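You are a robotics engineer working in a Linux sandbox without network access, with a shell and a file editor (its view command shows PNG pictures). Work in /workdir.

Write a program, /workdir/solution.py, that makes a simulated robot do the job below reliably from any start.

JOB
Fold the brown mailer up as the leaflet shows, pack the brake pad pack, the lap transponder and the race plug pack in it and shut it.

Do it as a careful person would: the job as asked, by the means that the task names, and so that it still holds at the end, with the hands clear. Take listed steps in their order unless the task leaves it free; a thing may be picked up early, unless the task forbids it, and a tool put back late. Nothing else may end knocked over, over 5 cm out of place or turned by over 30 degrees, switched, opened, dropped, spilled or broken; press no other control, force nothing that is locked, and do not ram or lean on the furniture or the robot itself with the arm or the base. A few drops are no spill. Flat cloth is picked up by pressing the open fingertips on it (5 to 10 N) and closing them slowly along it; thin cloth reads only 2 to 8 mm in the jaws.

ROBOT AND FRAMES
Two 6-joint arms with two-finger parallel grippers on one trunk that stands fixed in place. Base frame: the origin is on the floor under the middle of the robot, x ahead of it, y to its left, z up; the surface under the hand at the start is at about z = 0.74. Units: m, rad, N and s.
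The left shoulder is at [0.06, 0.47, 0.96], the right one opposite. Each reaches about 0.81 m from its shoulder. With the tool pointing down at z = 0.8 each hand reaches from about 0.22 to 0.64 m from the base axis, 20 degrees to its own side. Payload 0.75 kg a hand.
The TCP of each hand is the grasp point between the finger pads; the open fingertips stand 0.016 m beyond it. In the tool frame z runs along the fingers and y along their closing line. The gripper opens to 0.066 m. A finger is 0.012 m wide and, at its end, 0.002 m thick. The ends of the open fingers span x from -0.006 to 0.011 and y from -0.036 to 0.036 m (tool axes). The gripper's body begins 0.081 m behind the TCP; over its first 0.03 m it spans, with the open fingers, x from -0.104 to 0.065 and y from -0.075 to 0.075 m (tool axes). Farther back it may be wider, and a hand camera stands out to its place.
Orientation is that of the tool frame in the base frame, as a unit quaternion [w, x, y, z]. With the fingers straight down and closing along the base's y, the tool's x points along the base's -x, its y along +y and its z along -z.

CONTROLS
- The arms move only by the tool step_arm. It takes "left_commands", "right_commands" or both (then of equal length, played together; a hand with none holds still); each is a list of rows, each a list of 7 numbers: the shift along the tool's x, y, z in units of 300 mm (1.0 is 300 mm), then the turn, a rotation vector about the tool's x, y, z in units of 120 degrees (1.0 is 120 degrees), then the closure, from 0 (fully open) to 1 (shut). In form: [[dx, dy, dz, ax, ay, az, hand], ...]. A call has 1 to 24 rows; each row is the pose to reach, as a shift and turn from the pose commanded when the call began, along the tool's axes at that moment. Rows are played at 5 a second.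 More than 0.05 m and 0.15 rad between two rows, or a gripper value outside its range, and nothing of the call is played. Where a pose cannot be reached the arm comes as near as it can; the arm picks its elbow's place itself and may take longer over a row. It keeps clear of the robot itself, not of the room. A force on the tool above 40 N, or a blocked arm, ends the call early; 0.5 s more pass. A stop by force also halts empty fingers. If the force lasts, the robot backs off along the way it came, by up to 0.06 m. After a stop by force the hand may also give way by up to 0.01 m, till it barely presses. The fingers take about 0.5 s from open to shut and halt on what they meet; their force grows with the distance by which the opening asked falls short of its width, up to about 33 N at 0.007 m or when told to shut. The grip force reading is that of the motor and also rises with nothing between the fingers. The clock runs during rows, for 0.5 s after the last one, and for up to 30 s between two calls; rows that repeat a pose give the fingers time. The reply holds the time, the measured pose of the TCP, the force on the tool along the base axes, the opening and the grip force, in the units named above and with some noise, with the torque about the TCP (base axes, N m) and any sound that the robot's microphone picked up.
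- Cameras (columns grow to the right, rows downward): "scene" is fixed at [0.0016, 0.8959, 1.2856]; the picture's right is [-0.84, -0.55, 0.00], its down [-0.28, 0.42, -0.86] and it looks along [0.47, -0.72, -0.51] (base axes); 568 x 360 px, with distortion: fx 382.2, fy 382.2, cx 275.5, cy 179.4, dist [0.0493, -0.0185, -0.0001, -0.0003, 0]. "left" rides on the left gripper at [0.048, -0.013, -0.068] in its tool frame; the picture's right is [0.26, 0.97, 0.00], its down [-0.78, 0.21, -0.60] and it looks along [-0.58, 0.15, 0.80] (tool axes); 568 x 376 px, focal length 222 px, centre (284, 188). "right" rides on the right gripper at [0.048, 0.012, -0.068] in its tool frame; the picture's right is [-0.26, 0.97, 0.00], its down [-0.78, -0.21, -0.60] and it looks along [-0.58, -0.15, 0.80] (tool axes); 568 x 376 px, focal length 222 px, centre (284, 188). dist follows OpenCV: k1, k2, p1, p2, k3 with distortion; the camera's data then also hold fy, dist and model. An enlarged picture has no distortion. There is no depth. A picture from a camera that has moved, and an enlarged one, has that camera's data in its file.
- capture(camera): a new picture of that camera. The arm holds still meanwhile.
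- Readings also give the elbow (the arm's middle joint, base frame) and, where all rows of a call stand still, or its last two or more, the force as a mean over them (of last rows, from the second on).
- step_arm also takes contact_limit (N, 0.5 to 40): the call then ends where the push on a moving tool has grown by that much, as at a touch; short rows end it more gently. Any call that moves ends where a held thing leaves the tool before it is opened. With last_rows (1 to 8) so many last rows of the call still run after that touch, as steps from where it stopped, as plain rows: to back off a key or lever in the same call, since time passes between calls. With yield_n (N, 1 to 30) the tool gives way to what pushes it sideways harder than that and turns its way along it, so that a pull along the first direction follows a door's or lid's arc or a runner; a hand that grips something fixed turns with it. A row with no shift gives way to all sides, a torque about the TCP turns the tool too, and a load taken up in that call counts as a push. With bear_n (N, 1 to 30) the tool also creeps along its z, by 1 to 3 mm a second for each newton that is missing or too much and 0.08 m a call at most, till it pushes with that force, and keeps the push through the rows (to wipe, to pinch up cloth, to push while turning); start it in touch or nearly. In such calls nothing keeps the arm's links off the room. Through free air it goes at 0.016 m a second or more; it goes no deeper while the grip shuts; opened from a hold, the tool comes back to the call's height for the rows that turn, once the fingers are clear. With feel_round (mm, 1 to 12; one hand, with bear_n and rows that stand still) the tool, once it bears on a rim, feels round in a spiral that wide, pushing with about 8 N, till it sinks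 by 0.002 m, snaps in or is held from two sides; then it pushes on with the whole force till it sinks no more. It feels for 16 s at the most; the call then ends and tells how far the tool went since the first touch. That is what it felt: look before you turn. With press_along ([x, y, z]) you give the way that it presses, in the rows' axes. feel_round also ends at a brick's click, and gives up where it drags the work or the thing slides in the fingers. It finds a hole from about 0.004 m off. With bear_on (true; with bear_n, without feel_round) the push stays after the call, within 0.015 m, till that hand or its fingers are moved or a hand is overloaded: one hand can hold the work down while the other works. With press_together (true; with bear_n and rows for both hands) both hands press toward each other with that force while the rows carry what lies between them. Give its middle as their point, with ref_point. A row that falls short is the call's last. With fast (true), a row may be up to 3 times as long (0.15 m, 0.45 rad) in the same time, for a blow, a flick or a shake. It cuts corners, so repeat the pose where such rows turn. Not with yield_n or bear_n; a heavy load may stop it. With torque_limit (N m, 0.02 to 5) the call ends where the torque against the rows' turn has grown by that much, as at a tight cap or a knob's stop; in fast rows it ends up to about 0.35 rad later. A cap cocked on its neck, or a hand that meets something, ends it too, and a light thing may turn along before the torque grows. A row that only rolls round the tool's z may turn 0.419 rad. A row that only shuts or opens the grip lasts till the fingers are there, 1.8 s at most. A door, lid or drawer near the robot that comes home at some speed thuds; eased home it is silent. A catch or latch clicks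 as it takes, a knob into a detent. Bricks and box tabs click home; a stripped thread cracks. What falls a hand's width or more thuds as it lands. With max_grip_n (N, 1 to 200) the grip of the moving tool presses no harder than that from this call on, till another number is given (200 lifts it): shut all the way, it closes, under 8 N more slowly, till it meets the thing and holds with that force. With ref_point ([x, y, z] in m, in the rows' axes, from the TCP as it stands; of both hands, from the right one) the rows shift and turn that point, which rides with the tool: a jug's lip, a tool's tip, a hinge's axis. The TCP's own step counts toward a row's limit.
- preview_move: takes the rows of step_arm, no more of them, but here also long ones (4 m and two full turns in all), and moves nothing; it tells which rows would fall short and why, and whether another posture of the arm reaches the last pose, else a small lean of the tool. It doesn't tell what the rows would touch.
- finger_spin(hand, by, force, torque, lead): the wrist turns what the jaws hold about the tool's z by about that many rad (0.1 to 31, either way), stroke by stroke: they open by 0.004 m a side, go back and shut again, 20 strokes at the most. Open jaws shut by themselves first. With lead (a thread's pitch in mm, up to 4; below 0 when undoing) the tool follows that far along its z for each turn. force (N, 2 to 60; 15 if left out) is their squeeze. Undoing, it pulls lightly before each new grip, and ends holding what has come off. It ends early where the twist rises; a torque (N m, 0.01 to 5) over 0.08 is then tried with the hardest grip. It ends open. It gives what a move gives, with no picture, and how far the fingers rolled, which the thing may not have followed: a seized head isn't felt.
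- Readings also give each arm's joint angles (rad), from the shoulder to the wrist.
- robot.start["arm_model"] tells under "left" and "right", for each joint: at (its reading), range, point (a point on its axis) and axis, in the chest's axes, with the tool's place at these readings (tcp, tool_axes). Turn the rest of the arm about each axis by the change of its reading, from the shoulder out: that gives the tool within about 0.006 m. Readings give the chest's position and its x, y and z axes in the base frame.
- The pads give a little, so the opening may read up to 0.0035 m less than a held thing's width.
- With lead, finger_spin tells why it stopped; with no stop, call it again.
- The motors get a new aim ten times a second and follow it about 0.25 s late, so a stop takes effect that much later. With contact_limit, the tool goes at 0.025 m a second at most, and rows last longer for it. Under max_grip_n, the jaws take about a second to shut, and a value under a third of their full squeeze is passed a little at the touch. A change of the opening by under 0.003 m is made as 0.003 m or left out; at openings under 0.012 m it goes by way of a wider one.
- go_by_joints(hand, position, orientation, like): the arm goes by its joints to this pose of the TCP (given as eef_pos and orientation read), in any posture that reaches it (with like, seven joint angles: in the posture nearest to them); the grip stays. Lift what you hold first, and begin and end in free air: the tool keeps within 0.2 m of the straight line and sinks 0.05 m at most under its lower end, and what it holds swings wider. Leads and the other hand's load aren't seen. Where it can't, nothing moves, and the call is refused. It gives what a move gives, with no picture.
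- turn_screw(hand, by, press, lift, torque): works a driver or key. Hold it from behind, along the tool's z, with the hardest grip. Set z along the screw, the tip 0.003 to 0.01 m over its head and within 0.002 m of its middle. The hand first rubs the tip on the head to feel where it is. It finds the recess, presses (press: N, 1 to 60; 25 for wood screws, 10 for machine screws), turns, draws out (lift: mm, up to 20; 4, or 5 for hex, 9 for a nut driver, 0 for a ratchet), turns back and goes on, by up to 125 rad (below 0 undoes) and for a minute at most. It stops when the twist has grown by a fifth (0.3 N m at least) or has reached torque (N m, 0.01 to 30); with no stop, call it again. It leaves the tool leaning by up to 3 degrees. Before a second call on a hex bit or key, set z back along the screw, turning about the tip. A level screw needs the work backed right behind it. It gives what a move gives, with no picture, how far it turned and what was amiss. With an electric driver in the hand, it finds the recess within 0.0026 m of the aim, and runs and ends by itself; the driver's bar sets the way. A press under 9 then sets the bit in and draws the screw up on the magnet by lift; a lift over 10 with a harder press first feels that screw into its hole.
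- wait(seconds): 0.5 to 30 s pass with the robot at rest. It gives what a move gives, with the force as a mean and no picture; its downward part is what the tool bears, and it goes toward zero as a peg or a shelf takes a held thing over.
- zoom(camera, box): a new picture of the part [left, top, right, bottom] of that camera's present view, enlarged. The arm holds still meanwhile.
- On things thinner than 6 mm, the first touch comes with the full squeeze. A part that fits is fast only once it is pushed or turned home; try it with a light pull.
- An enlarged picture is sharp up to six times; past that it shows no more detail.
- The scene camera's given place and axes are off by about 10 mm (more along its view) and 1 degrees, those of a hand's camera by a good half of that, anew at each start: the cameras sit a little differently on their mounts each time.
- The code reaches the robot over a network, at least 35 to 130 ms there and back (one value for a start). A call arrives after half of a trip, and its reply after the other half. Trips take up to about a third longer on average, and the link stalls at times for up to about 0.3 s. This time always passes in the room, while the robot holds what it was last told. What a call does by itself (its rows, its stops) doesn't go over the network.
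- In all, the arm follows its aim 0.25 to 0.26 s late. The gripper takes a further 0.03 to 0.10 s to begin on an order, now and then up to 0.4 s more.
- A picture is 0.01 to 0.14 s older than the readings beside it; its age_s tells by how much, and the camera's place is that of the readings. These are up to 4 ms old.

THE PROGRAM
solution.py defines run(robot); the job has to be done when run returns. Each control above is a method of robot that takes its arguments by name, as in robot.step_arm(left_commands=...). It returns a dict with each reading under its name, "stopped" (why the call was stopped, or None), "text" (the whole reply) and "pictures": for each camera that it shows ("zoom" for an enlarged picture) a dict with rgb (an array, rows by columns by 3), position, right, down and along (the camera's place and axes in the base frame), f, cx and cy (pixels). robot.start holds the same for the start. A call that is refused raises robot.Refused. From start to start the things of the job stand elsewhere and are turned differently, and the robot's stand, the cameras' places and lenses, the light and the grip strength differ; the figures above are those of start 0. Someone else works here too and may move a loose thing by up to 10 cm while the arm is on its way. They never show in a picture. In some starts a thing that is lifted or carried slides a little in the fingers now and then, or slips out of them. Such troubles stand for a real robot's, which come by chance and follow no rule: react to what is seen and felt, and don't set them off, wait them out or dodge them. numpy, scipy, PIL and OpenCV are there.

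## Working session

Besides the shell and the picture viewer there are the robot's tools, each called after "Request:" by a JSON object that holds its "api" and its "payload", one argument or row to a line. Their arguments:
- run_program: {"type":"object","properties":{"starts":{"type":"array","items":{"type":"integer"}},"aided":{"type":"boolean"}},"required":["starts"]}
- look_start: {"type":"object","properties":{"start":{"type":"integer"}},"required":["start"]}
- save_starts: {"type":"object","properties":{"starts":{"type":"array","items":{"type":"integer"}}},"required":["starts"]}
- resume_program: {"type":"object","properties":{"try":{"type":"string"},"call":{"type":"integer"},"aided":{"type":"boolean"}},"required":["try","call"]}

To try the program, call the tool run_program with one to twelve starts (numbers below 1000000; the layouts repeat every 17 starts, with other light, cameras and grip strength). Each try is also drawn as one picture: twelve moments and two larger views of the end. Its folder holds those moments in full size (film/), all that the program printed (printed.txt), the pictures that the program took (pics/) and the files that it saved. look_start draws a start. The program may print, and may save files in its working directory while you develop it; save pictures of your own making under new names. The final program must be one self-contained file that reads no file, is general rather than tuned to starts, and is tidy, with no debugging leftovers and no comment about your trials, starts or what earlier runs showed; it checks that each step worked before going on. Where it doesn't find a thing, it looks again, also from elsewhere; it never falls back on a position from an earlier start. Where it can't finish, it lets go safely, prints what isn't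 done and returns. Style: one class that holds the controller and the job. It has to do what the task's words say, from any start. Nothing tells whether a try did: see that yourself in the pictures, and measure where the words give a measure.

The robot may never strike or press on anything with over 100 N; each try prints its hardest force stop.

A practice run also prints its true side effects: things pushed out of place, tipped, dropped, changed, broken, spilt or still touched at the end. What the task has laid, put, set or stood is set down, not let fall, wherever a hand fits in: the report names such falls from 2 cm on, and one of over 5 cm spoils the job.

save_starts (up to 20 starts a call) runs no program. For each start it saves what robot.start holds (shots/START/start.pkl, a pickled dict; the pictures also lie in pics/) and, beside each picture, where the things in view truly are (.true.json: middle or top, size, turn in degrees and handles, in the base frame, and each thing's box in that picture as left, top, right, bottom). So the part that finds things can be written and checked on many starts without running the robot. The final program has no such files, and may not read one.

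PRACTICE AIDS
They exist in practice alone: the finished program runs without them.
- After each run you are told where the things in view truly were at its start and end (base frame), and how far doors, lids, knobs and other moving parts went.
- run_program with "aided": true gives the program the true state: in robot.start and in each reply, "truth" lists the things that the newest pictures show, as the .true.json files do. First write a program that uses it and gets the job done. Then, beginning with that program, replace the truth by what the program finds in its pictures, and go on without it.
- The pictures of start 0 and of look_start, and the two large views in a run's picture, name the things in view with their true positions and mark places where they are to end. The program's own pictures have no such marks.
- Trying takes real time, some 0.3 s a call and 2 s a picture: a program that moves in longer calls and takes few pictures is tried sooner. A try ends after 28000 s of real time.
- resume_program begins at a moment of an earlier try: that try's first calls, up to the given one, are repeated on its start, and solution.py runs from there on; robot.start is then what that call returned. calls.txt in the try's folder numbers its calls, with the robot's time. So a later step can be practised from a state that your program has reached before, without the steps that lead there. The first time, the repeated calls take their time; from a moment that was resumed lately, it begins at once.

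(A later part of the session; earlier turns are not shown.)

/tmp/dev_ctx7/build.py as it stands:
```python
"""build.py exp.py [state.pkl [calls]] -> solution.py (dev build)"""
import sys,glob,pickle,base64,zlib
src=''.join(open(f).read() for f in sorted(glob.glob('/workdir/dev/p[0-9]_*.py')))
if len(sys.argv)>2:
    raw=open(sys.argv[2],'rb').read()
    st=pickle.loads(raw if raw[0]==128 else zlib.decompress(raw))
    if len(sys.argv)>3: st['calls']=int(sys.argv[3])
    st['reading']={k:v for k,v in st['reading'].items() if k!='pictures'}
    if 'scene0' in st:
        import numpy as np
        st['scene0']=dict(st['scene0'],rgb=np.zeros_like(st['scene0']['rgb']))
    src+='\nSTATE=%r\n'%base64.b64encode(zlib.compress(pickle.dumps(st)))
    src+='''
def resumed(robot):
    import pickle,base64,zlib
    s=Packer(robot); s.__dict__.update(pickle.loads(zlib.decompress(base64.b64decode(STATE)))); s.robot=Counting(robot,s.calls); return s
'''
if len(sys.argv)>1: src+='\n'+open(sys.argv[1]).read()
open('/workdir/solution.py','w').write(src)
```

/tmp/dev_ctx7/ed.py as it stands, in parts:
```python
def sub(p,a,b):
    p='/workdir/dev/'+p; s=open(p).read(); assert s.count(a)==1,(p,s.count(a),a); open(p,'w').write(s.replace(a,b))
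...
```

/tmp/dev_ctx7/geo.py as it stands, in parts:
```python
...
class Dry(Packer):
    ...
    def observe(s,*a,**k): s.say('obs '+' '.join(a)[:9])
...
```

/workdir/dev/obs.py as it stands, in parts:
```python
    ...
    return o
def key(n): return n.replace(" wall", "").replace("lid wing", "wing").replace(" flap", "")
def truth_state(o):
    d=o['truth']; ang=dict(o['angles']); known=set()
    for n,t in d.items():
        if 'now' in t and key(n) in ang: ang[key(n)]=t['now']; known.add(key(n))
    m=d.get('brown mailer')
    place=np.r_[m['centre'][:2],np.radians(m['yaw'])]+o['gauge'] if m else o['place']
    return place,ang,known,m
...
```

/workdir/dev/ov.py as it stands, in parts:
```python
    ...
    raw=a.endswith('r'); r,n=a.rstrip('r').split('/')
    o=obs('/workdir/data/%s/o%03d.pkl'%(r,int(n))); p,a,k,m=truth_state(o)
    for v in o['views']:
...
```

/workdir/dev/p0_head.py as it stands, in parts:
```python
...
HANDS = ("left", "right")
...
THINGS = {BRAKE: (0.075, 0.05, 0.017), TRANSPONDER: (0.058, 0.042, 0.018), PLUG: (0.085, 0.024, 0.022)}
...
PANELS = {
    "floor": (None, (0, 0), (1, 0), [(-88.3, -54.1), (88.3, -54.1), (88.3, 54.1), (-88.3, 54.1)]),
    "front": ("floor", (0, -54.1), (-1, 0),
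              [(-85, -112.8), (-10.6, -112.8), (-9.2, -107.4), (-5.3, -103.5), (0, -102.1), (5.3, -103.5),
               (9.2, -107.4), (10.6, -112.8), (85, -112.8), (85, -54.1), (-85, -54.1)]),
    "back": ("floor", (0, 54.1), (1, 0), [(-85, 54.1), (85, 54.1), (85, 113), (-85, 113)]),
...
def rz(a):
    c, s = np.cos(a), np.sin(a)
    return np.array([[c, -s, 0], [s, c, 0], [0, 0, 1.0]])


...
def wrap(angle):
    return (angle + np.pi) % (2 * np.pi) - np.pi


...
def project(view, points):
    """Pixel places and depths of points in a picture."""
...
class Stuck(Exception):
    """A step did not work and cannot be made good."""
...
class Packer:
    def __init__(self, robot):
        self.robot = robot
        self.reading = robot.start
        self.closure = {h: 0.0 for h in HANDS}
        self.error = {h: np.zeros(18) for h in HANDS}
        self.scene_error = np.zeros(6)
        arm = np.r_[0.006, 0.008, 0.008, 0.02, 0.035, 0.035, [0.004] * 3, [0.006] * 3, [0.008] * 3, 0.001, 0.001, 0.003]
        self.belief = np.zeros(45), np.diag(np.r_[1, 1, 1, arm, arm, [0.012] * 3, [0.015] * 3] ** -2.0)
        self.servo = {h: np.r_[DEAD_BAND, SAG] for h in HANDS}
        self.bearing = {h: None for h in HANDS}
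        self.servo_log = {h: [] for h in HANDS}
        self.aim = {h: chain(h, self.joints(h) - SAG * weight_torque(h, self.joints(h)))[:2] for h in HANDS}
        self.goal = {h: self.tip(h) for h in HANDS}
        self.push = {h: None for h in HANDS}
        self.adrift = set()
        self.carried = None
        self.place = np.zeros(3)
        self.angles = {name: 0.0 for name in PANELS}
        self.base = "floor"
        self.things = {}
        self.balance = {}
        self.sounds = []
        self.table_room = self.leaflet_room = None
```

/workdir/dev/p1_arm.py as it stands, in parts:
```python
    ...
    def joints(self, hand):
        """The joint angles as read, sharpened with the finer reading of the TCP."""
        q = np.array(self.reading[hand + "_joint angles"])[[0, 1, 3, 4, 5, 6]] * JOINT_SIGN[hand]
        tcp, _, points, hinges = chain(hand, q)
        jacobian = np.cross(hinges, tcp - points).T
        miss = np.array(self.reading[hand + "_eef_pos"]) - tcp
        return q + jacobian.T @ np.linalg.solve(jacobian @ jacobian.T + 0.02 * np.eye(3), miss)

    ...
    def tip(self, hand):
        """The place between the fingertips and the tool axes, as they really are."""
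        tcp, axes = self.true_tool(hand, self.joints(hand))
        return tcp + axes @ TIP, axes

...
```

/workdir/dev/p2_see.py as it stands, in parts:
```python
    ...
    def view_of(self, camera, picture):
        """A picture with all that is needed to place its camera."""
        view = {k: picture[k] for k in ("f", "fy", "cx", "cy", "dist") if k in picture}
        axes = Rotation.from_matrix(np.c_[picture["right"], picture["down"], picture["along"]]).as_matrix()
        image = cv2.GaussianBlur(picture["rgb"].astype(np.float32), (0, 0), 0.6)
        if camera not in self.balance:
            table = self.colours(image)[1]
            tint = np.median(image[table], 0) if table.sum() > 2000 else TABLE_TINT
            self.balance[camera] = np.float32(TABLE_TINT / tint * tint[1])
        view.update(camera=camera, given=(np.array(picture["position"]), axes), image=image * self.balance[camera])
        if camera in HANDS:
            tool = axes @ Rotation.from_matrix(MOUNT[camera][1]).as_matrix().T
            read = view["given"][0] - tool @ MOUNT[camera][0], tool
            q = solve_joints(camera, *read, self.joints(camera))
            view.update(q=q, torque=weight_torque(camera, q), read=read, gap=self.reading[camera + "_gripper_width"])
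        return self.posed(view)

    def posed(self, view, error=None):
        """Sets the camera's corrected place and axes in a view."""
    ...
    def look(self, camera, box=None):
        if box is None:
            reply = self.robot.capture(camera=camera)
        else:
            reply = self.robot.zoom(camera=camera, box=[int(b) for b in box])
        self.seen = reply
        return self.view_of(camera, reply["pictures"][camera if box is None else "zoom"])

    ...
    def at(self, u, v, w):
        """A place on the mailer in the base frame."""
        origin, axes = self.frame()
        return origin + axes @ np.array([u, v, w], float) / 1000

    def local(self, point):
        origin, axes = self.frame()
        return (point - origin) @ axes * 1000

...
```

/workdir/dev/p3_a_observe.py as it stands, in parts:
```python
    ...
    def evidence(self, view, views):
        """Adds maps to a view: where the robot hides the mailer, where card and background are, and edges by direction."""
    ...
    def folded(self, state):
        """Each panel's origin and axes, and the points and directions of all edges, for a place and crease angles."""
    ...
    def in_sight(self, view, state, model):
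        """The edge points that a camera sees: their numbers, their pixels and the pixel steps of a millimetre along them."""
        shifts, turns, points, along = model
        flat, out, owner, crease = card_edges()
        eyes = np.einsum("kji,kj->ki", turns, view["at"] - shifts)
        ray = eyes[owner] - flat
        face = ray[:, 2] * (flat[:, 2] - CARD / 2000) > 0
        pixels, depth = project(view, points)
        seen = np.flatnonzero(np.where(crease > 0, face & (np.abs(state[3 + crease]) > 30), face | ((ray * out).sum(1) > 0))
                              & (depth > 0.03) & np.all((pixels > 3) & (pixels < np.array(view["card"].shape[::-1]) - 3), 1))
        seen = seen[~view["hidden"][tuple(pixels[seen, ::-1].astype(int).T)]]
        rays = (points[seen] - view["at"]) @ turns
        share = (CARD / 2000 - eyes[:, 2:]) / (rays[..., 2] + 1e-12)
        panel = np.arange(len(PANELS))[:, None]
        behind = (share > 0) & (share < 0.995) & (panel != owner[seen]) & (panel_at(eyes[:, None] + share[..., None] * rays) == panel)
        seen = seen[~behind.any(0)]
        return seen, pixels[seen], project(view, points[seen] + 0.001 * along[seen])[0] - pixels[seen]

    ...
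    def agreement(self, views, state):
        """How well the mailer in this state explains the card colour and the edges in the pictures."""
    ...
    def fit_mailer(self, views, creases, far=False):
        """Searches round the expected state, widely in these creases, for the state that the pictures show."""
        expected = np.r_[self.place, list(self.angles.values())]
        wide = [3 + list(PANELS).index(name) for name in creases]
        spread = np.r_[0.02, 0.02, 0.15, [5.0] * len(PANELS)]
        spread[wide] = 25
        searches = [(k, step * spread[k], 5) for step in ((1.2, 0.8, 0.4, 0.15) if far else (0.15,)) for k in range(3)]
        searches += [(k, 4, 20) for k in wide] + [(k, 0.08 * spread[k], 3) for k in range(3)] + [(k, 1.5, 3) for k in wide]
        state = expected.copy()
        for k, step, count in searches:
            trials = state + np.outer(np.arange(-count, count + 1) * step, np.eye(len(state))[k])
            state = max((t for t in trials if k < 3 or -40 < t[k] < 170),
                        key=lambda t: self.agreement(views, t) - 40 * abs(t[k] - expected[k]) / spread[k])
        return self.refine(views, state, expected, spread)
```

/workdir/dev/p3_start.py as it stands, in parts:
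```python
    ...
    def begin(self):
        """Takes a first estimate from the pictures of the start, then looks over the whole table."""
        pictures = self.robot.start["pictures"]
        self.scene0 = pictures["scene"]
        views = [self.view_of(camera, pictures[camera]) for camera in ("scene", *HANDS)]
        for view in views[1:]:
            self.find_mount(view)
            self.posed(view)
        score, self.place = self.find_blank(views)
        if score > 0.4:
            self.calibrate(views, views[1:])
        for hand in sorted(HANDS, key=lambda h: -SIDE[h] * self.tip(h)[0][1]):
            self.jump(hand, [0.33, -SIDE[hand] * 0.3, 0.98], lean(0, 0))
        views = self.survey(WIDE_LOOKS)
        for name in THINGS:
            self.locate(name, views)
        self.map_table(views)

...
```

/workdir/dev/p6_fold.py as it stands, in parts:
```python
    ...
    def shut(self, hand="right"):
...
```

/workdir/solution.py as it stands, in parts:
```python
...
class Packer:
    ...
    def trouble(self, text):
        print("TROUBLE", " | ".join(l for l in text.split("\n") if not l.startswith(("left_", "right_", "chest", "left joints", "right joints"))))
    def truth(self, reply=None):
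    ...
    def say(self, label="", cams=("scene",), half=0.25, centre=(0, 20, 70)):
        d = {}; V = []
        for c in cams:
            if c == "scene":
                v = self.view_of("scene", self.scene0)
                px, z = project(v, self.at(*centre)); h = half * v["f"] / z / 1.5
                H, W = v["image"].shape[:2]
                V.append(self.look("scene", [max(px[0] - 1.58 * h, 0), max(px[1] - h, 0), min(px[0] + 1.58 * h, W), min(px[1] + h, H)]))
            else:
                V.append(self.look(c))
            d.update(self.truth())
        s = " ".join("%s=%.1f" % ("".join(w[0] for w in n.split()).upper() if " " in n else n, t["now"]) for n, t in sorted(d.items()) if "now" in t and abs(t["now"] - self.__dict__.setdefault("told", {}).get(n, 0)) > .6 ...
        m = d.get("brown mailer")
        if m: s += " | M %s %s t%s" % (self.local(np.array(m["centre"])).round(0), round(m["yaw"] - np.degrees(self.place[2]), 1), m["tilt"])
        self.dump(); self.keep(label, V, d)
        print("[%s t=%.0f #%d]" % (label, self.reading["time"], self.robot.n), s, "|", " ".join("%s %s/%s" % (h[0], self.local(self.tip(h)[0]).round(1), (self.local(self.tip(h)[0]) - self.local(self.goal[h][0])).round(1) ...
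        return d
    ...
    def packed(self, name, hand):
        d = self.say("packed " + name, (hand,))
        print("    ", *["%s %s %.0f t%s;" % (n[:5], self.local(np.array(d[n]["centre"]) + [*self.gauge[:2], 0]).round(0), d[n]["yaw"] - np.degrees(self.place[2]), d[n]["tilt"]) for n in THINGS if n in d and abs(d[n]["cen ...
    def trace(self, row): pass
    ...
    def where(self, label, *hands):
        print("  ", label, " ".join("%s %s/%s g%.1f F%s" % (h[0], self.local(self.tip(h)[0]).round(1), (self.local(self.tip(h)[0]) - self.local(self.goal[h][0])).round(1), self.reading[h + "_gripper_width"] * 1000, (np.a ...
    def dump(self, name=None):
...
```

```bash
cd /workdir; export OMP_NUM_THREADS=1 OPENBLAS_NUM_THREADS=1; python3 dev/t_obs.py 049_6 049_7 049_13 | cut -c1-150 | grep -v '|  | $'; python3 dev/t_obs.py draw 052_15/480 052_15/459 052_15/443 052_15/313
```

```text
049_6/060 q0.99   0.6  -0.0  -0.0 1s | back 0-0.4(0.5) | 
049_6/073 q1.00   1.1   0.4   0.2 1s | back 16-0.8(0.4) | 
049_6/081 q0.94   0.6  -0.4   0.7 1s | front 41-0.4(0.5) | 
049_6/090 q0.94   0.6   0.1  -0.2 1s | front 37-0.4(0.5) | 
049_6/101 q1.00   0.3   0.4   0.4 1s | front 86+1.1(0.4) back 15+nan(0.3) LFE -13-0.3(0.6) RFE -13-0.2(0.6) | 
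049_6/106 q0.97   0.5   0.2   0.5 1s | back 15-2.3(1.5) | 
049_6/118 q0.95   1.0   0.4   0.6 1s | back 33+nan(0.6) | 
049_6/132 q0.94  -0.6  -0.5   0.5 1s | back 87+nan(0.6) lid 5+nan(1.0) front 86+nan(0.2) | LBE -13+12
049_6/154 q0.95   0.1   0.2   0.8 1s | RFE 94+1.0(0.6) front 78-0.2(0.3) | 
049_6/166 q0.98   0.0  -0.1   0.8 1s | RBE 92+nan(0.7) back 77+0.3(0.4) | 
049_6/173 q0.98  -0.4   0.0   0.8 1s | front 87-1.7(0.3) | 
049_6/180 q0.98  -0.1   0.1   0.8 1s | back 86-0.2(0.5) | 
049_6/198 q0.99   0.7  -0.4   0.0 1s | LFE 93+0.5(0.8) front 79-0.1(0.3) | 
049_6/210 q0.98   0.2   0.0   0.9 1s | LBE 92+nan(0.8) back 77+0.3(0.5) | 
049_6/217 q0.98   0.0  -0.1   0.8 1s | front 87-1.4(0.3) | 
049_6/224 q0.98   0.2   0.1   0.9 1s | back 85+0.2(0.4) | 
049_6/246 q0.97  -0.3  -0.1   0.6 1s | RI 8+0.5(5.7) | 
049_6/256 q0.95  -0.1  -0.1   0.6 1s | RO 23-0.0(0.7) RI 8-0.4(4.6) | 
049_6/266 q0.93   0.1  -0.5   0.5 1s |  | RT 69-4 RI 20+4
049_6/279 q0.94  -1.1  -0.7   0.1 1s | RO 90+0.6(0.4) RI 99+6.8(3.3) | RFE 90+5 RBE 90+4
049_6/284 q0.95   0.1  -0.2   0.1 1s |  | RBE 90-4
049_6/299 q0.98   0.2   0.2   0.4 1s | LI 3+3.6(5.7) | LT 3-4 RBE 90-4
049_6/309 q0.98   0.2   0.3   0.4 1s | LO 24+0.5(0.8) LI 3+1.1(4.9) | RBE 90-4
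049_6/319 q0.85  -0.1   1.4   0.1 1s |  | LT 76-11 LI 12+12
049_6/334 q0.92   0.3  -0.9   0.2 1s | LO 90-0.6(0.4) LI 102+7.9(4.1) | LFE 90+5 LBE 90+5
049_6/384 q0.91  -0.4  -1.2   1.0 1s |  | LFE 90+3
049_6/406 q0.91  -0.3  -0.4   0.7 1s |  | RFE 90-4
049_6/418 q0.85   0.3   0.2   0.4 1s | LW 47+0.8(0.7) RW 49+1.3(0.7) lid 5-0.3(0.8) | 
049_6/429 q0.89   0.2  -1.1   0.5 1s | LW 89-0.8(0.9) RW 84+4.2(0.7) lid 5+nan(0.8) | 
049_6/434 q0.87   0.0  -0.1   0.1 1s | lid 5-0.3(0.9) tuck 0-3.0(1.0) | 
049_6/445 q0.83   0.9   0.7   0.2 1s | lid 1+0.0(1.5) tuck 55-0.7(0.8) | LFE 90+5
049_6/466 q0.90   0.0  -1.2   0.7 1s | lid 91+nan(0.7) tuck 89+nan(0.7) | LFE 90+3 LT 80+7
049_7/075 q0.99   0.2  -0.0   0.0 0s | back 0-0.0(0.5) | 
049_7/089 q0.98   0.1   0.1  -0.7 0s | back 16-0.8(0.3) | 
049_7/097 q0.95   0.4   0.3  -0.9 1s | front 42-0.6(0.5) | 
049_7/106 q0.96   0.4  -0.3  -0.7 1s | front 36-0.2(0.6) | 
049_7/117 q1.00   0.1  -0.3  -0.1 1s | front 80+1.2(0.4) back 15+nan(0.2) LFE -1-0.0(0.6) RFE -1-1.0(0.6) | 
049_7/122 q0.99   0.1   0.5  -0.1 0s | back 15-0.9(0.9) | 
049_7/134 q0.88   0.4   1.2  -0.6 1s | back 33+nan(0.6) | 
049_7/148 q0.97  -0.0   1.0  -0.4 1s | back 87+nan(0.5) lid 5+nan(0.9) front 79+nan(0.3) | 
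049_7/176 q0.99  -0.1  -0.2  -0.4 1s | RFE 90-0.1(1.7) front 72-0.1(0.4) | 
049_7/188 q0.99  -0.7   0.6  -0.3 1s | RBE 92+nan(1.3) back 74+0.1(0.6) | 
049_7/195 q0.97  -0.6   0.5  -0.2 1s | front 80-0.2(0.4) | 
049_7/202 q0.97  -0.5   0.5  -0.2 1s | back 84-0.3(0.6) | 
049_7/220 q0.98   0.3   0.8  -0.2 1s | LFE 90+0.5(1.2) front 72-0.7(0.3) | 
049_7/232 q0.98  -0.1   0.3   0.1 1s | LBE 92+nan(1.0) back 74+0.5(0.5) | 
049_7/239 q0.99  -0.2   0.4   0.0 1s | front 80+0.5(0.3) | 
049_7/246 q0.99  -0.1   0.4  -0.0 1s | back 84+0.1(0.5) | 
049_7/268 q0.95  -0.7  -0.3   0.0 1s | RI 6+1.4(5.9) | 
049_7/278 q0.97  -0.5  -0.2  -0.1 1s | RO 23-0.1(0.8) RI 6-0.7(4.8) | 
049_7/288 q0.92  -0.4   0.3  -0.1 1s |  | RT 73-7 RI 16+9
049_7/303 q0.46  24.4  -1.0   6.5 1s | RO 51+1.5(0.7) RI 63+47.2(4.8) | RBE 88+5 RT 46+35
049_7/308 q0.88  -0.2  -0.1  -0.5 1s |  | RO 47+5
049_7/323 q0.77   0.3  -0.1  -0.4 1s | LI 0-1.0(5.6) | 
049_7/333 q0.84   0.1  -0.0  -0.3 1s | LO 0+0.5(1.3) LI 0-4.0(5.6) | 
049_13/075 q0.99   0.1   0.4   0.1 1s | back -0-0.2(0.3) | 
049_13/088 q0.97   0.3   2.3   0.3 1s | back 16-0.5(0.2) | 
049_13/096 q0.96   0.4   0.1  -0.4 1s | front 40-0.6(0.4) | 
049_13/105 q0.93   0.3  -0.4  -0.5 1s | front 37-0.1(0.4) | 
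049_13/116 q0.98   0.7   0.6   0.2 1s | front 84+1.0(0.4) back 16+nan(0.2) LFE -8-1.3(0.8) RFE -8-0.2(0.6) | 
049_13/121 q0.93   0.3   0.3   0.2 1s | back 16-0.3(0.8) | 
049_13/133 q0.95   0.5  -0.1  -0.0 1s | back 33+nan(0.5) | 
049_13/147 q0.97  -0.7   0.0  -0.0 1s | back 87+nan(0.6) lid 5+nan(1.0) front 83+nan(0.3) | 
049_13/154 q0.50  14.0   4.0  -4.8 1s |  | tuck 0+5 LFE -8+7 LW 1+9 RW 0-3
049_13/160 q0.64   7.2   2.5  -3.3 1s |  | LW 1+4 RW 0-4
049_13/166 q0.67   6.4   2.2  -2.8 1s |  | LFE -8+3 LW 1+4 RW 0-3
049_13/172 q0.67   6.6   2.3  -2.7 1s |  | LFE -8+4 LBE -6-3 LW 1+4 RW 0-3
049_13/178 q0.63   7.4   2.1  -3.8 1s |  | LFE -8+3 LW 1+5 RW 0-3
049_13/184 q0.81   2.2   0.6  -1.5 1s |  | LFE -8+9 RW 0-3
049_13/190 q0.65   6.7   2.1  -3.3 1s |  | LW 1+4 RW 0-4
049_13/196 q0.72   4.7   1.4  -1.8 1s |  | LFE -8+5 LBE -6+5
049_13/202 q0.71   4.8   1.5  -1.9 1s |  | LFE -8+5 LBE -6+6 RW 0-4
049_13/208 q0.88   0.2  -0.1  -0.2 1s |  | LFE -8+9 LW 1-4 RW 0-3
049_13/213 q0.92   0.4   0.0   0.0 1s |  | RW 0-3
049_13/224 q0.97   0.7  -0.3   0.1 1s | RFE 93-0.3(1.2) front 75-0.2(0.3) | 
049_13/236 q0.97   0.8  -0.3   0.1 1s | RBE 92+nan(0.9) back 76-0.3(0.5) | 
049_13/243 q0.98   0.7  -0.6   0.2 1s | front 84-0.5(0.3) | 
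049_13/250 q0.98  -0.5  -0.5   0.2 1s | back 84-0.3(0.5) | 
049_13/268 q0.97   0.2  -0.4  -0.1 1s | LFE 91+1.9(1.7) front 76-0.0(0.4) | 
049_13/280 q0.96   0.2  -0.3  -0.1 1s | LBE 92+nan(1.5) back 76-0.1(0.5) | 
049_13/287 q0.98   0.2  -0.5  -0.1 1s | front 84+0.0(0.4) | 
049_13/294 q0.97   0.2  -0.3  -0.1 1s | back 84-0.4(0.5) | 
049_13/316 q0.93   0.0  -0.8  -0.1 1s | RI 1+2.0(5.2) | 
049_13/326 q0.96  -0.2  -0.5  -0.1 1s | RO 25-0.6(0.5) RI 1+0.3(4.5) | 
049_13/336 q0.88  -0.9   0.2  -0.2 0s |  | RT 84-19 RI 10+15
049_13/351 q0.92  -0.8   0.2  -0.1 1s | RO 90-0.7(0.4) RI 109-2.2(3.3) | RFE 90+6 RBE 90+5 RT 70+11
049_13/371 q0.83  -0.3  -0.8  -0.2 1s | LI 1+1.8(5.8) | RT 58+12 RI 84+26
049_13/381 q0.82  -0.2   0.1  -0.4 1s | LO 20+nan(1.0) LI 1-1.9(5.5) | 
049_13/391 q0.67   1.5  -0.0  -0.4 1s |  | LO 0+91 LT -0+62 LI 0+23
049_13/406 q0.76  -0.3  -0.1  -0.3 1s | LO 0+4.4(1.2) LI 0+105.2(4.4) | LT -0+81 RO 51+35 RT 51+7 RI 64+15
049_13/462 q0.90   0.1  -0.4  -0.7 1s |  | RFE 80+4 RO 40+5 RI 60+4
049_13/500 q0.81  -0.4   0.0  -0.5 1s | LW 49+0.2(0.8) RW 48+1.0(0.5) lid 1-0.4(0.7) | RO 48-6 RT 52-7
049_13/511 q0.93  -0.2  -0.5  -0.3 1s | LW 83+0.4(1.4) RW 97+1.6(1.3) lid 1+nan(0.7) | 
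049_13/516 q0.91   0.1  -0.8  -0.4 1s | lid 1+0.3(0.9) tuck 0+nan(1.7) | LFE 83-5
049_13/527 q0.91   0.2  -0.3  -0.2 1s | lid 1-0.6(0.9) tuck 54+0.0(0.6) | 
049_13/548 q0.26  62.7   8.9   8.8 1s | lid 91+nan(1.5) tuck 57-47.4(1.6) | RBE 88-4
```

View /tmp/a.png

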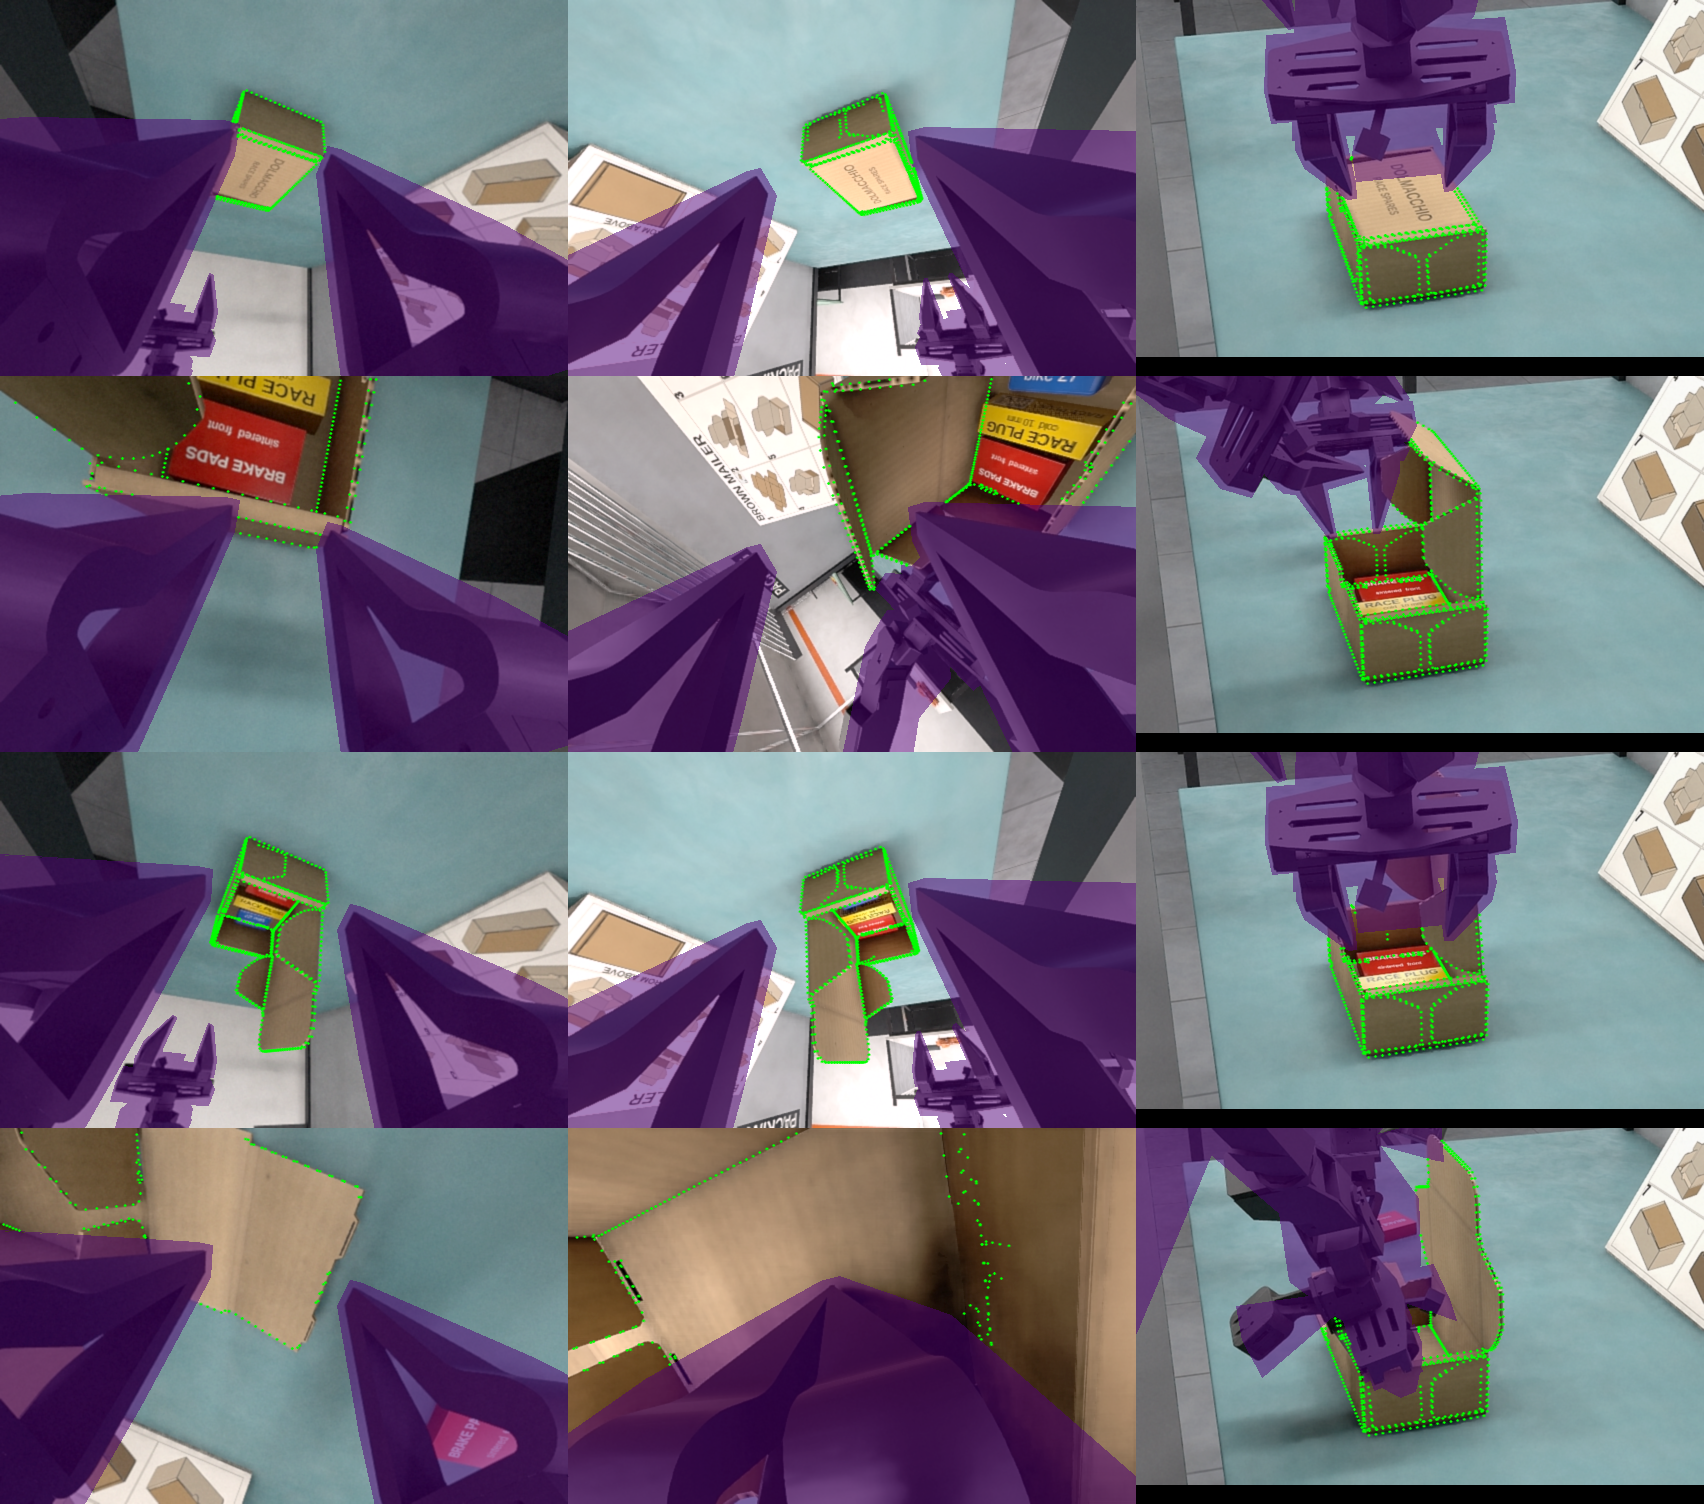

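```bash
cd /workdir; ls runs | tail -12; tail -9 data/052_15/printed.txt | cut -c1-260; tail -9 data/049_6/printed.txt | cut -c1-260; tail -25 runs/052_start15/calls.txt | cut -c1-200; cat dev/e16.py; tail -12 runs/046_start5/printed.txt | cut -c1-220
```

```text
046_start5
047_start0
047_start2
047_start7
048_start7
049_start13
049_start15
049_start6
049_start7
050_start15
051_start7
052_start15
[obs:left wing,right wing,lid t=673 #432] LLW=48.5 RLW=48.0 | M [-2.  2.  1.] -0.3 t0 | 
[wings over t=691 #437] LLW=153.9 lid=2.4 RLW=149.5 | M [-6.  4.  1.] -0.3 t0 | l [-49.4  50.7 123.3]/[-3.3  6.8  0.6] r [ 50.4  51.  122.7]/[4.3 7.1 0.1]
[obs:left wing,right wing,lid t=698 #443] LLW=90.2 RLW=87.6 | M [-5.  2.  1.] -0.3 t0 | 
[obs:lid,tuck t=705 #448] BW=90.0 lid=4.8 | M [-2. -1.  1.] 0.7 t0 | l [-89.6 -24.2  59.2]/[-2.  -2.2 -4.9]
[105 t=719 #453] lid=-8.3 TF=100.0 | M [-2. -1.  2.] 0.7 t0 | l [-89.8 -24.   59.1]/[-2.3 -2.  -5. ]
[obs:lid,tuck t=725 #459] BW=90.7 lid=1.0 TF=55.5 | M [-2. -1.  1.] 0.7 t0 | l [-89.9 -24.1  58.9]/[-2.4 -2.1 -5.1]
[lid bent t=739 #465] BW=87.2 LOW=89.9 lid=28.5 TF=49.5 | M [-2. -1.  2.] 0.7 t0 | l [-90.5 -23.8  58.8]/[-2.9 -1.8 -5.3] r [  9.8  -7.8 151.4]/[ 5.8  6.4 11.1]
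[62 t=747 #469] lid=42.8 TF=124.4 | M [-2. -1.  1.] 0.7 t0 | l [-90.2 -23.8  58.7]/[-2.6 -1.8 -5.3] r [ 10.4 -10.8  95.4]/[ 7.  20.4 10.8]
[obs:lid,tuck t=769 #480] lid=91.3 RLW=89.0 | M [-2. -1.  1.] 0.7 t0 | 
[obs:left wing,right wing,lid t=652 #418] LIW=99.6 LLW=46.7 LWT=79.6 lid=4.6 RLW=49.4 | M [1. 5. 1.] 1.3 t0 | 
[wings over t=670 #423] LLW=152.5 lid=3.9 RLW=149.6 | M [-1.  8.  1.] -0.7 t0 | l [-49.4  51.9 123.7]/[-2.5  6.1  0.6] r [ 48.9  51.7 123.1]/[1.9 5.9 0. ]
[obs:left wing,right wing,lid t=677 #429] LLW=89.3 RLW=84.2 | M [-1.  4.  1.] 0.3 t0 | 
[obs:lid,tuck t=683 #434] lid=5.3 | M [ 1. -1.  1.] 0.3 t0 | l [-88.5 -24.5  61.3]/[-0.9 -2.5 -2.8]
[105 t=698 #439] FW=89.4 lid=-8.7 TF=99.4 | M [1. 0. 2.] 1.3 t0 | l [-88.5 -24.3  61.1]/[-0.9 -2.3 -3. ]
[obs:lid,tuck t=704 #445] lid=1.2 TF=55.4 | M [1. 0. 1.] 1.3 t0 | l [-88.5 -24.2  61. ]/[-0.9 -2.2 -3.1]
[lid bent t=718 #451] lid=18.9 RWT=80.9 TF=60.4 | M [ 2. -3.  2.] -1.7 t0 | l [-91.3 -22.6  58.8]/[-3.3 -1.1 -5.2] r [ 11.2  -0.3 152.8]/[ 7.2 13.5 12.4]
[62 t=726 #455] LOW=90.4 lid=55.6 RLW=88.1 RWT=82.1 TF=129.2 | M [ 2. -4.  1.] -2.7 t0 | l [-90.8 -22.9  58.9]/[-2.8 -1.5 -5.1] r [ 10.3 -20.5  83.4]/[ 7.  10.4 -1.5]
[obs:lid,tuck t=749 #466] LOW=89.6 RIW=97.2 RLW=89.0 | M [ 2. -4.  1.] -2.7 t0 | 
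456 725.1 s step_arm
457 725.2 s capture
458 725.3 s capture
459 725.4 s zoom
460 729.0 s step_arm
461 734.4 s step_arm
462 736.9 s wait
463 739.3 s step_arm
464 739.4 s capture
465 739.5 s capture
466 743.4 s step_arm
467 746.9 s step_arm
468 747.0 s capture
469 747.0 s capture
470 751.3 s step_arm
471 755.5 s step_arm
472 760.0 s wait
473 761.8 s step_arm
474 763.2 s step_arm
475 765.3 s step_arm
476 766.9 s step_arm
477 769.3 s go_by_joints
478 769.4 s capture
479 769.5 s capture
480 769.5 s zoom
L,R='left','right'
def roof(s,h,stops):
    rows=[]
    for a,b in zip(stops[:1]+stops,stops):
        for lid,tuck,off,r,fa,fb in np.linspace(a,b,int(np.abs(np.subtract(a,b))@[1/2.5,1/6,.3,0,0,0])+2)[1:]:
            s.angles.update(lid=lid,tuck=tuck)
            A,B=s.on(h,'lid',(8,190,-off)),s.on(h,'tuck',(8,217.3+r,0)); d=s.local(A)-s.local(B)
            axes=s.tool(h,22,np.degrees(np.arctan2(d[2],d[1])),0)
            rows.append(((A+B)/2-axes[:,0]*.005,axes,max(1-np.linalg.norm(d)/66,0),s.facing(h,'tuck',(0,0,fb))+s.facing(h,'lid',(0,0,fa)))); s.trace(rows[-1])
    return rows
def job(s):
    st=[(38,70,5,39,0,1.5),(41,90,5,39,0,2),(44,116,4,39,0,3),(50,114,0,39,.5,2.8),(62,110,0,39,2,2.3),(70,102,0,30,4,1.5),(78,90,0,19,4,0),(80,20,0,22,4,0),(91,-15,0,22,6,0)]
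    s.braced(R,roof(s,R,st[:5]),22); s.say('62',cams=(L,))
    s.braced(R,roof(s,R,st[4:6]),22); s.say('70',cams=(L,))
    s.braced(R,roof(s,R,st[5:7]),22); s.say('78',cams=(L,R))
    s.braced(R,roof(s,R,st[6:]),22); s.wait(4); s.trouble(s.reading['text']); s.say('pressed',cams=(L,R)); s.angles['tuck']=90
    s.lift_off(R,50); s.lift_off(L,30); s.park(R); s.move(L,s.spot(L,200,-10,130)); s.hop(L,*PARK); s.wait(20); s.say('shut',cams=('scene',L,R))
def run(robot):
    s=resumed(robot); job(s)
[62 t=642 #410] lid=63.2 RLW=88.3 TF=105.9 | l [-87.9 -21.9  61.4]/[-1.9 -0.3 -2.7] r [  4.1 -30.2  83.8]/[ 0.7  0.3 -1.6]
[70 t=644 #412] FW=89.2 lid=69.8 TF=103.2 | l [-87.9 -21.9  61.5]/[-1.8 -0.3 -2.6] r [  4.2 -33.7  77.6]/[ 0.9  1.2 -0.8]
[78 t=647 #415] lid=78.8 TF=98.9 | l [-87.8 -21.8  61.4]/[-1.8 -0.1 -2.7] r [  4.6 -38.2  69.9]/[ 1.3 -0.1 -2.2]
TROUBLE time: 658.3
[pressed t=658 #420] lid=91.4 RLW=89.0 TF=88.2 | l [-87.4 -21.8  61.3]/[-1.4 -0.2 -2.8] r [  4.6 -47.5  61.6]/[ 1.3 -0.4 -2.7]
[shut t=688 #429]  | M [1. 2. 1.] -0.7 t0 | 
```

```bash
cd /workdir; python3 - <<'EOF'
exec(open('/workdir/dev/ed.py').read())
f='p3_a_observe.py'
sub(f,'''behind = (share > 0) & (share < 0.995) & (panel''','''behind = (share > 0) & (share < 1) & (panel''')
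sub(f,'''        spread = np.r_[0.02, 0.02, 0.15, [5.0] * len(PANELS)]
''','''        spread = np.r_[0.02, 0.02, 0.15, [0.2 if name in self.locked else 5 for name in PANELS]]
''')
sub(f,'''for step in ((1.2, 0.8, 0.4, 0.15) if far else (0.15,)) for k in range(3)]''','''for step in ((1.2, 0.6, 0.3, 0.15) if far else (0.15,)) for k in range(3)]''')
s=open('/workdir/dev/'+f).read()+'''    def observe(self, *creases):
        """Finds where the mailer lies and how its creases stand; the named ones may be far from what is expected."""
        for half in (0.17, 0.3, 0.22):
            pixel, depth = project(self.posed(self.overview), self.at(0, 20, 70))
            size = np.array([1.58, 1]) * half * self.overview["f"] / depth
            box = np.clip([pixel - size, pixel + size], 0, self.overview["image"].shape[1::-1])
            views = [self.look(hand) for hand in HANDS] + [self.look("scene", box.ravel())]
            for view in views:
                self.evidence(view, views)
            state, doubt, found = max((self.fit_mailer(views, creases, far) for far in (False, True)),
                                      key=lambda fit: self.agreement(views, fit[0]))
            self.report(creases, views, state, doubt, found)
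            if found > 0.6:
                self.place, self.angles = state[:3], dict(zip(PANELS, state[3:]))
                return views
            creases = [name for name in list(PANELS)[1:] if name not in self.locked]
        raise Stuck("the mailer does not look as it should")

'''
open('/workdir/dev/'+f,'w').write(s)
sub('p0_head.py','''        self.base = "floor"
''','''        self.base = "floor"
        self.locked = set()
        self.overview = None
''')
sub('p3_start.py','''        self.scene0 = pictures["scene"]
        views = [self.view_of(camera, pictures[camera]) for camera in ("scene", *HANDS)]
''','''        views = [self.view_of(camera, pictures[camera]) for camera in ("scene", *HANDS)]
        self.overview = views[0]
''')
import re
p='/workdir/dev/p6_fold.py'; s=open(p).read(); s=re.sub(r'(, )?cameras=(\[\w+\]|HANDS)','',s); open(p,'w').write(s)
EOF
cat > dev/p9_dev.py <<'EOF'
    # dev helpers
    def trouble(self, text):
        print("TROUBLE #%d" % self.robot.n, " | ".join(l for l in text.split("\n") if not l.startswith(("left_", "right_", "chest", "left joints", "right joints"))))
    def truth(self, reply=None):
        reply = self.seen if reply is None else reply
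        return {t["name"].replace("brown mailer ", ""): t for t in reply.get("truth") or []}
    @staticmethod
    def ab(n):
        n = n.replace(" wall", "").replace("lid wing", "wing").replace(" flap", "")
        return "".join(w[0] for w in n.split()).upper() if " " in n else n
    def hands_text(self):
        return " ".join("%s %s/%s" % (h[0], self.local(self.tip(h)[0]).round(0), (self.local(self.tip(h)[0]) - self.local(self.goal[h][0])).round(1)) for h in HANDS if self.tip(h)[0][2] < .9 or np.linalg.norm(self.tip(h)[0] - self.goal[h][0]) > .005)
    def say(self, label="", cams=("left",)):
        if not VERBOSE:
            self.dump(); print("[%s t=%.0f #%d]" % (label, self.reading["time"], self.robot.n), self.hands_text()); return {}
        d = {}; V = []
        for c in cams:
            V.append(self.look(c)); d.update(self.truth())
        s = " ".join("%s=%.1f" % (self.ab(n), t["now"]) for n, t in sorted(d.items()) if "now" in t and abs(t["now"] - self.__dict__.setdefault("told", {}).get(n, 0)) > .6 and not self.told.update({n: t["now"]}))
        m = d.get("brown mailer")
        if m: s += " | M %s %s t%s" % (self.local(np.array(m["centre"])).round(0), round(m["yaw"] - np.degrees(self.place[2]), 1), m["tilt"])
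        self.dump()
        print("[%s t=%.0f #%d]" % (label, self.reading["time"], self.robot.n), s, "|", self.hands_text())
        return d
    def report(self, creases, views, x, sd, q):
        d = {}
        for r in self.replies: d.update(self.truth(r))
        T = {self.ab(n): t["now"] for n, t in d.items() if "now" in t}; self.__dict__.setdefault("told", {}).update({n: t["now"] for n, t in d.items() if "now" in t})
        self.keep("obs:" + ",".join(creases), views, d)
        s = " ".join("%s=%.0f%s" % (self.ab(n), a, "(%.0f)" % T[self.ab(n)] if abs(T.get(self.ab(n), a) - a) > 2 else "") for n, a in zip(PANELS, x[3:])
                     if n in creases or abs(a - self.angles[n]) > 3 or (abs(T.get(self.ab(n), a) - a) > 5 and n not in self.locked))
        m, c = d.get("brown mailer"), self.folded(x)
        e = np.r_[((c[0][0] + c[1][0] @ [0, 0, .0014])[:2] - m["centre"][:2] - self.gauge[:2]) * 1000, np.degrees(wrap(x[2] - self.gauge[2] - np.radians(m["yaw"])))] if m else np.zeros(3)
        print("[obs t=%.0f #%d] q%.2f moved %s%s" % (self.reading["time"], self.robot.n, q, ((x[:3] - self.place) * [1000, 1000, 57.3]).round(0), " ERR%s" % e.round(1) if abs(e).max() > 1.8 else ""), s, "|", self.hands_text())
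        before = self.place, self.angles; self.place, self.angles = x[:3], dict(zip(PANELS, x[3:])); self.dump(); self.place, self.angles = before
    def packed(self, name, hand):
        self.keep("packed " + name, [self.look(hand)]); d = self.truth()
        print("    packed", *["%s %s %.0f t%s;" % (n[:5], self.local(np.array(d[n]["centre"]) + [*self.gauge[:2], 0]).round(0), d[n]["yaw"] - np.degrees(self.place[2]), d[n]["tilt"]) for n in THINGS if n in d and abs(d[n]["centre"][1]) < .15])
    def trace(self, row): pass
    def set_gauge(self):
        m = self.truth().get("brown mailer"); self.gauge = self.place - np.r_[m["centre"][:2], np.radians(m["yaw"])] if m else np.zeros(3)
    def keep(self, label, views, truth=None):
        import pickle
        V = [{k: cv2.imencode(".jpg", np.clip(x, 0, 255).round().astype("u1"), [1, 97, cv2.IMWRITE_JPEG_SAMPLING_FACTOR, cv2.IMWRITE_JPEG_SAMPLING_FACTOR_444])[1] if k == "image" else x for k, x in v.items() if k not in ("hidden", "tone", "card", "region", "edges")} for v in views]
        pickle.dump(dict(label=label, views=V, truth=truth or self.truth(), place=self.place, angles=dict(self.angles), base=self.base, gauge=self.__dict__.get("gauge"), locked=set(self.locked),
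                         hands={h: (*self.tip(h), self.reading[h + "_gripper_width"]) for h in HANDS}), open("o%03d.pkl" % self.robot.n, "wb"))
    def where(self, label, *hands):
        print("  ", label, "#%d" % self.robot.n, " ".join("%s %s/%s g%.1f F%s" % (h[0], self.local(self.tip(h)[0]).round(1), (self.local(self.tip(h)[0]) - self.local(self.goal[h][0])).round(1), self.reading[h + "_gripper_width"] * 1000, (np.array(self.reading[h + "_force"]) @ rz(self.place[2])).round(0)) for h in hands), *[k for k in self.reading if not k.startswith(("left", "right", "chest", "time", "stopped", "text", "pictures", "truth"))])
    def dump(self, name=None):
        import pickle, zlib
        d = {k: v for k, v in self.__dict__.items() if k not in ("robot", "seen", "views", "replies")}
        d["calls"] = self.robot.n; d["reading"] = {k: v for k, v in self.reading.items() if k != "pictures"}
        d["overview"] = dict(self.overview, image=np.zeros(self.overview["image"].shape, "u1"))
        open("s%d.pkl" % self.robot.n, "wb").write(zlib.compress(pickle.dumps(d)))

VERBOSE = False
class Counting:
    def __init__(self, robot, n=0):
        self.r, self.n, self.start, self.Refused = robot, n, robot.start, robot.Refused
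    def __getattr__(self, name):
        def call(**kw):
            self.n += 1
            return getattr(self.r, name)(**kw)
        return call
np.set_printoptions(precision=4, suppress=True, linewidth=200)
EOF
python3 - <<'EOF'
exec(open('/workdir/dev/ed.py').read())
sub('p2_see.py','        self.seen = reply\n','        self.seen = reply; self.replies = self.__dict__.get("replies", [])[-2:] + [reply]\n')
sub('build.py','''s.robot=Counting(robot,s.calls); return s''','''s.robot=Counting(robot,s.calls)
    if s.overview is None: s.overview=s.view_of('scene',s.scene0)
    return s''')
EOF
cat > dev/g5.py <<'EOF'
VERBOSE=True
def run(robot):
    s=resumed(robot)
    s.locked={n for n in PANELS if n.endswith(('ear','outer','top','inner'))}
    send=s.send
    def loud(*a,**k):
        r=send(*a,**k); s.where('','right'); t=" | ".join(l for l in s.reading['text'].split("\n") if not l.startswith(("left_", "right_", "chest", "left joints", "right joints","time")))
        print('      q',s.joints('right').round(2),t); return r
    s.send=loud
    s.shut()
EOF
python3 dev/build.py dev/g5.py data/052_15/s443.pkl
```

```text
(no output)
```

Request:
{"api": "resume_program", "payload": {
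  "try": "052_start15",
  "call": 443,
  "aided": true
}}

```text
start 15: the program crashed; ended at 705 s after 5 calls; force stops 0; side effects: post box left side is still touched; post box left roll is still touched; picture: runs/053_start15/film.png
truly, at the start (base frame, m): brown mailer middle [0.415, -0.14, 0.741], turned -20.0 degrees; brake pad pack middle [0.446, 0.355, 0.748], turned -161.0 degrees; brown mailer inside top [0.416, -0.136, 0.743], turned -20.0 degrees; lap transponder middle [0.511, -0.356, 0.749], turned -83.0 degrees; race plug pack middle [0.408, -0.334, 0.751], turned -162.0 degrees; brown mailer front wall middle [0.386, -0.218, 0.741], turned to 0.0 degrees (shut 90.0, open 0.0); brown mailer right front ear middle [0.489, -0.255, 0.741], turned to -0.0 degrees (shut 90.0, open 0.0); brown mailer left back ear middle [0.341, -0.025, 0.741], turned to 0.0 degrees (shut 90.0, open 0.0); brown mailer left front ear middle [0.285, -0.179, 0.741], turned to -0.0 degrees (shut 90.0, open 0.0); brown mailer left lid wing middle [0.38, 0.05, 0.741], turned to 0.0 degrees (shut 90.0, open 0.0); brown mailer left inner wall middle [0.243, -0.077, 0.741], turned to 0.0 degrees (shut 90.0, open 0.0); brown mailer left wall top middle [0.273, -0.088, 0.741], turned to 0.0 degrees (shut 90.0, open 0.0); brown mailer left outer wall middle [0.304, -0.099, 0.741], turned to -0.0 degrees (shut 90.0, open 0.0); brown mailer right outer wall middle [0.526, -0.181, 0.741], turned to -0.0 degrees (shut 90.0, open 0.0); brown mailer right wall top middle [0.557, -0.192, 0.741], turned to 0.0 degrees (shut 90.0, open 0.0); brown mailer back wall middle [0.444, -0.061, 0.741], turned to -0.0 degrees (shut 90.0, open 0.0)
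truly, at the end (base frame, m): brown mailer middle [0.39, 0.01, 0.741], turned -91.0 degrees; brake pad pack middle [0.396, 0.051, 0.751], turned -4.0 degrees; brown mailer inside top [0.394, 0.01, 0.743], turned -91.0 degrees; lap transponder middle [0.389, -0.037, 0.752], turned -179.0 degrees; race plug pack middle [0.39, 0.006, 0.754], turned -2.0 degrees; brown mailer left wall top middle [0.392, 0.094, 0.801], turned to 80.8 degrees (shut 90.0, open 0.0); brown mailer left outer wall middle [0.392, 0.098, 0.771], turned to 90.4 degrees (shut 90.0, open 0.0); brown mailer left inner wall middle [0.392, 0.091, 0.773], turned to 98.4 degrees (shut 90.0, open 0.0); brown mailer left lid wing middle [0.419, 0.086, 0.851], turned to 90.1 degrees (shut 90.0, open 0.0); brown mailer front wall middle [0.335, 0.011, 0.771], turned to 89.4 degrees (shut 90.0, open 0.0); brown mailer lid middle [0.439, 0.008, 0.853], turned to 4.8 degrees (shut 90.0, open 0.0); brown mailer back wall middle [0.444, 0.008, 0.771], turned to 90.0 degrees (shut 90.0, open 0.0); brown mailer right lid wing middle [0.416, -0.069, 0.851], turned to 87.6 degrees (shut 90.0, open 0.0); brown mailer tuck flap middle [0.433, 0.009, 0.931], turned to 0.0 degrees (shut 90.0, open 0.0); brown mailer right wall top middle [0.388, -0.076, 0.801], turned to 80.5 degrees (shut 90.0, open 0.0); brown mailer right inner wall middle [0.388, -0.072, 0.773], turned to 98.7 degrees (shut 90.0, open 0.0)
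truly, parts that move: brown mailer front wall turns from 90 (shut) to 0 (open) degrees: 0 at the start, 0 to 89.4 on the way, 89.4 at the end; brown mailer right front ear turns from 90 (shut) to 0 (open) degrees: -0 at the start, -0 to 90 on the way, 89.5 at the end; brown mailer left back ear turns from 90 (shut) to 0 (open) degrees: 0 at the start, 0 to 94.3 on the way, 90 at the end; brown mailer left front ear turns from 90 (shut) to 0 (open) degrees: -0 at the start, -0 to 92.9 on the way, 90 at the end; brown mailer left lid wing turns from 90 (shut) to 0 (open) degrees: 0 at the start, -0.2 to 154.4 on the way, 90.1 at the end; brown mailer left inner wall turns from 90 (shut) to 0 (open) degrees: 0 at the start, 0 to 102.3 on the way, 98.4 at the end; brown mailer left wall top turns from 90 (shut) to 0 (open) degrees: 0 at the start, -0.3 to 98 on the way, 80.8 at the end; brown mailer left outer wall turns from 90 (shut) to 0 (open) degrees: -0 at the start, -0 to 90.4 on the way, 90.4 at the end
    #445 r [194.7 -47.3 170.8]/[-0.3 -2.3  0.8] g66.0 F[-1.  0. -7.]
      q [ 0.64  0.01  2.07  0.4   0.76 -0.88] 
[obs t=705 #448] q0.93 moved [ 3.  2. -1.] lid=3 tuck=-2(0) | l [-88. -24.  63.]/[-0.1 -1.7 -1.3]
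Traceback (most recent call last):
  File "solution.py", line 1798, in run
    s.shut()
    ~~~~~~^^
  File "solution.py", line 1682, in shut
    self.observe("lid", "tuck")
    ~~~~~~~~~~~~^^^^^^^^^^^^^^^
  File "solution.py", line 895, in observe
    self.report(creases, views, state, doubt, found)
    ~~~~~~~~~~~^^^^^^^^^^^^^^^^^^^^^^^^^^^^^^^^^^^^^
  File "solution.py", line 1749, in report
    before = self.place, self.angles; self.place, self.angles = x[:3], dict(zip(PANELS, x[3:])); self.dump(); self.place, self.angles = before
                                                                                                 ~~~~~~~~~^^
  File "solution.py", line 1768, in dump
    open("s%d.pkl" % self.robot.n, "wb").write(zlib.compress(pickle.dumps(d)))
                                                             ~~~~~~~~~~~~^^^
AttributeError: Can't get local object 'run.<locals>.loud'
```

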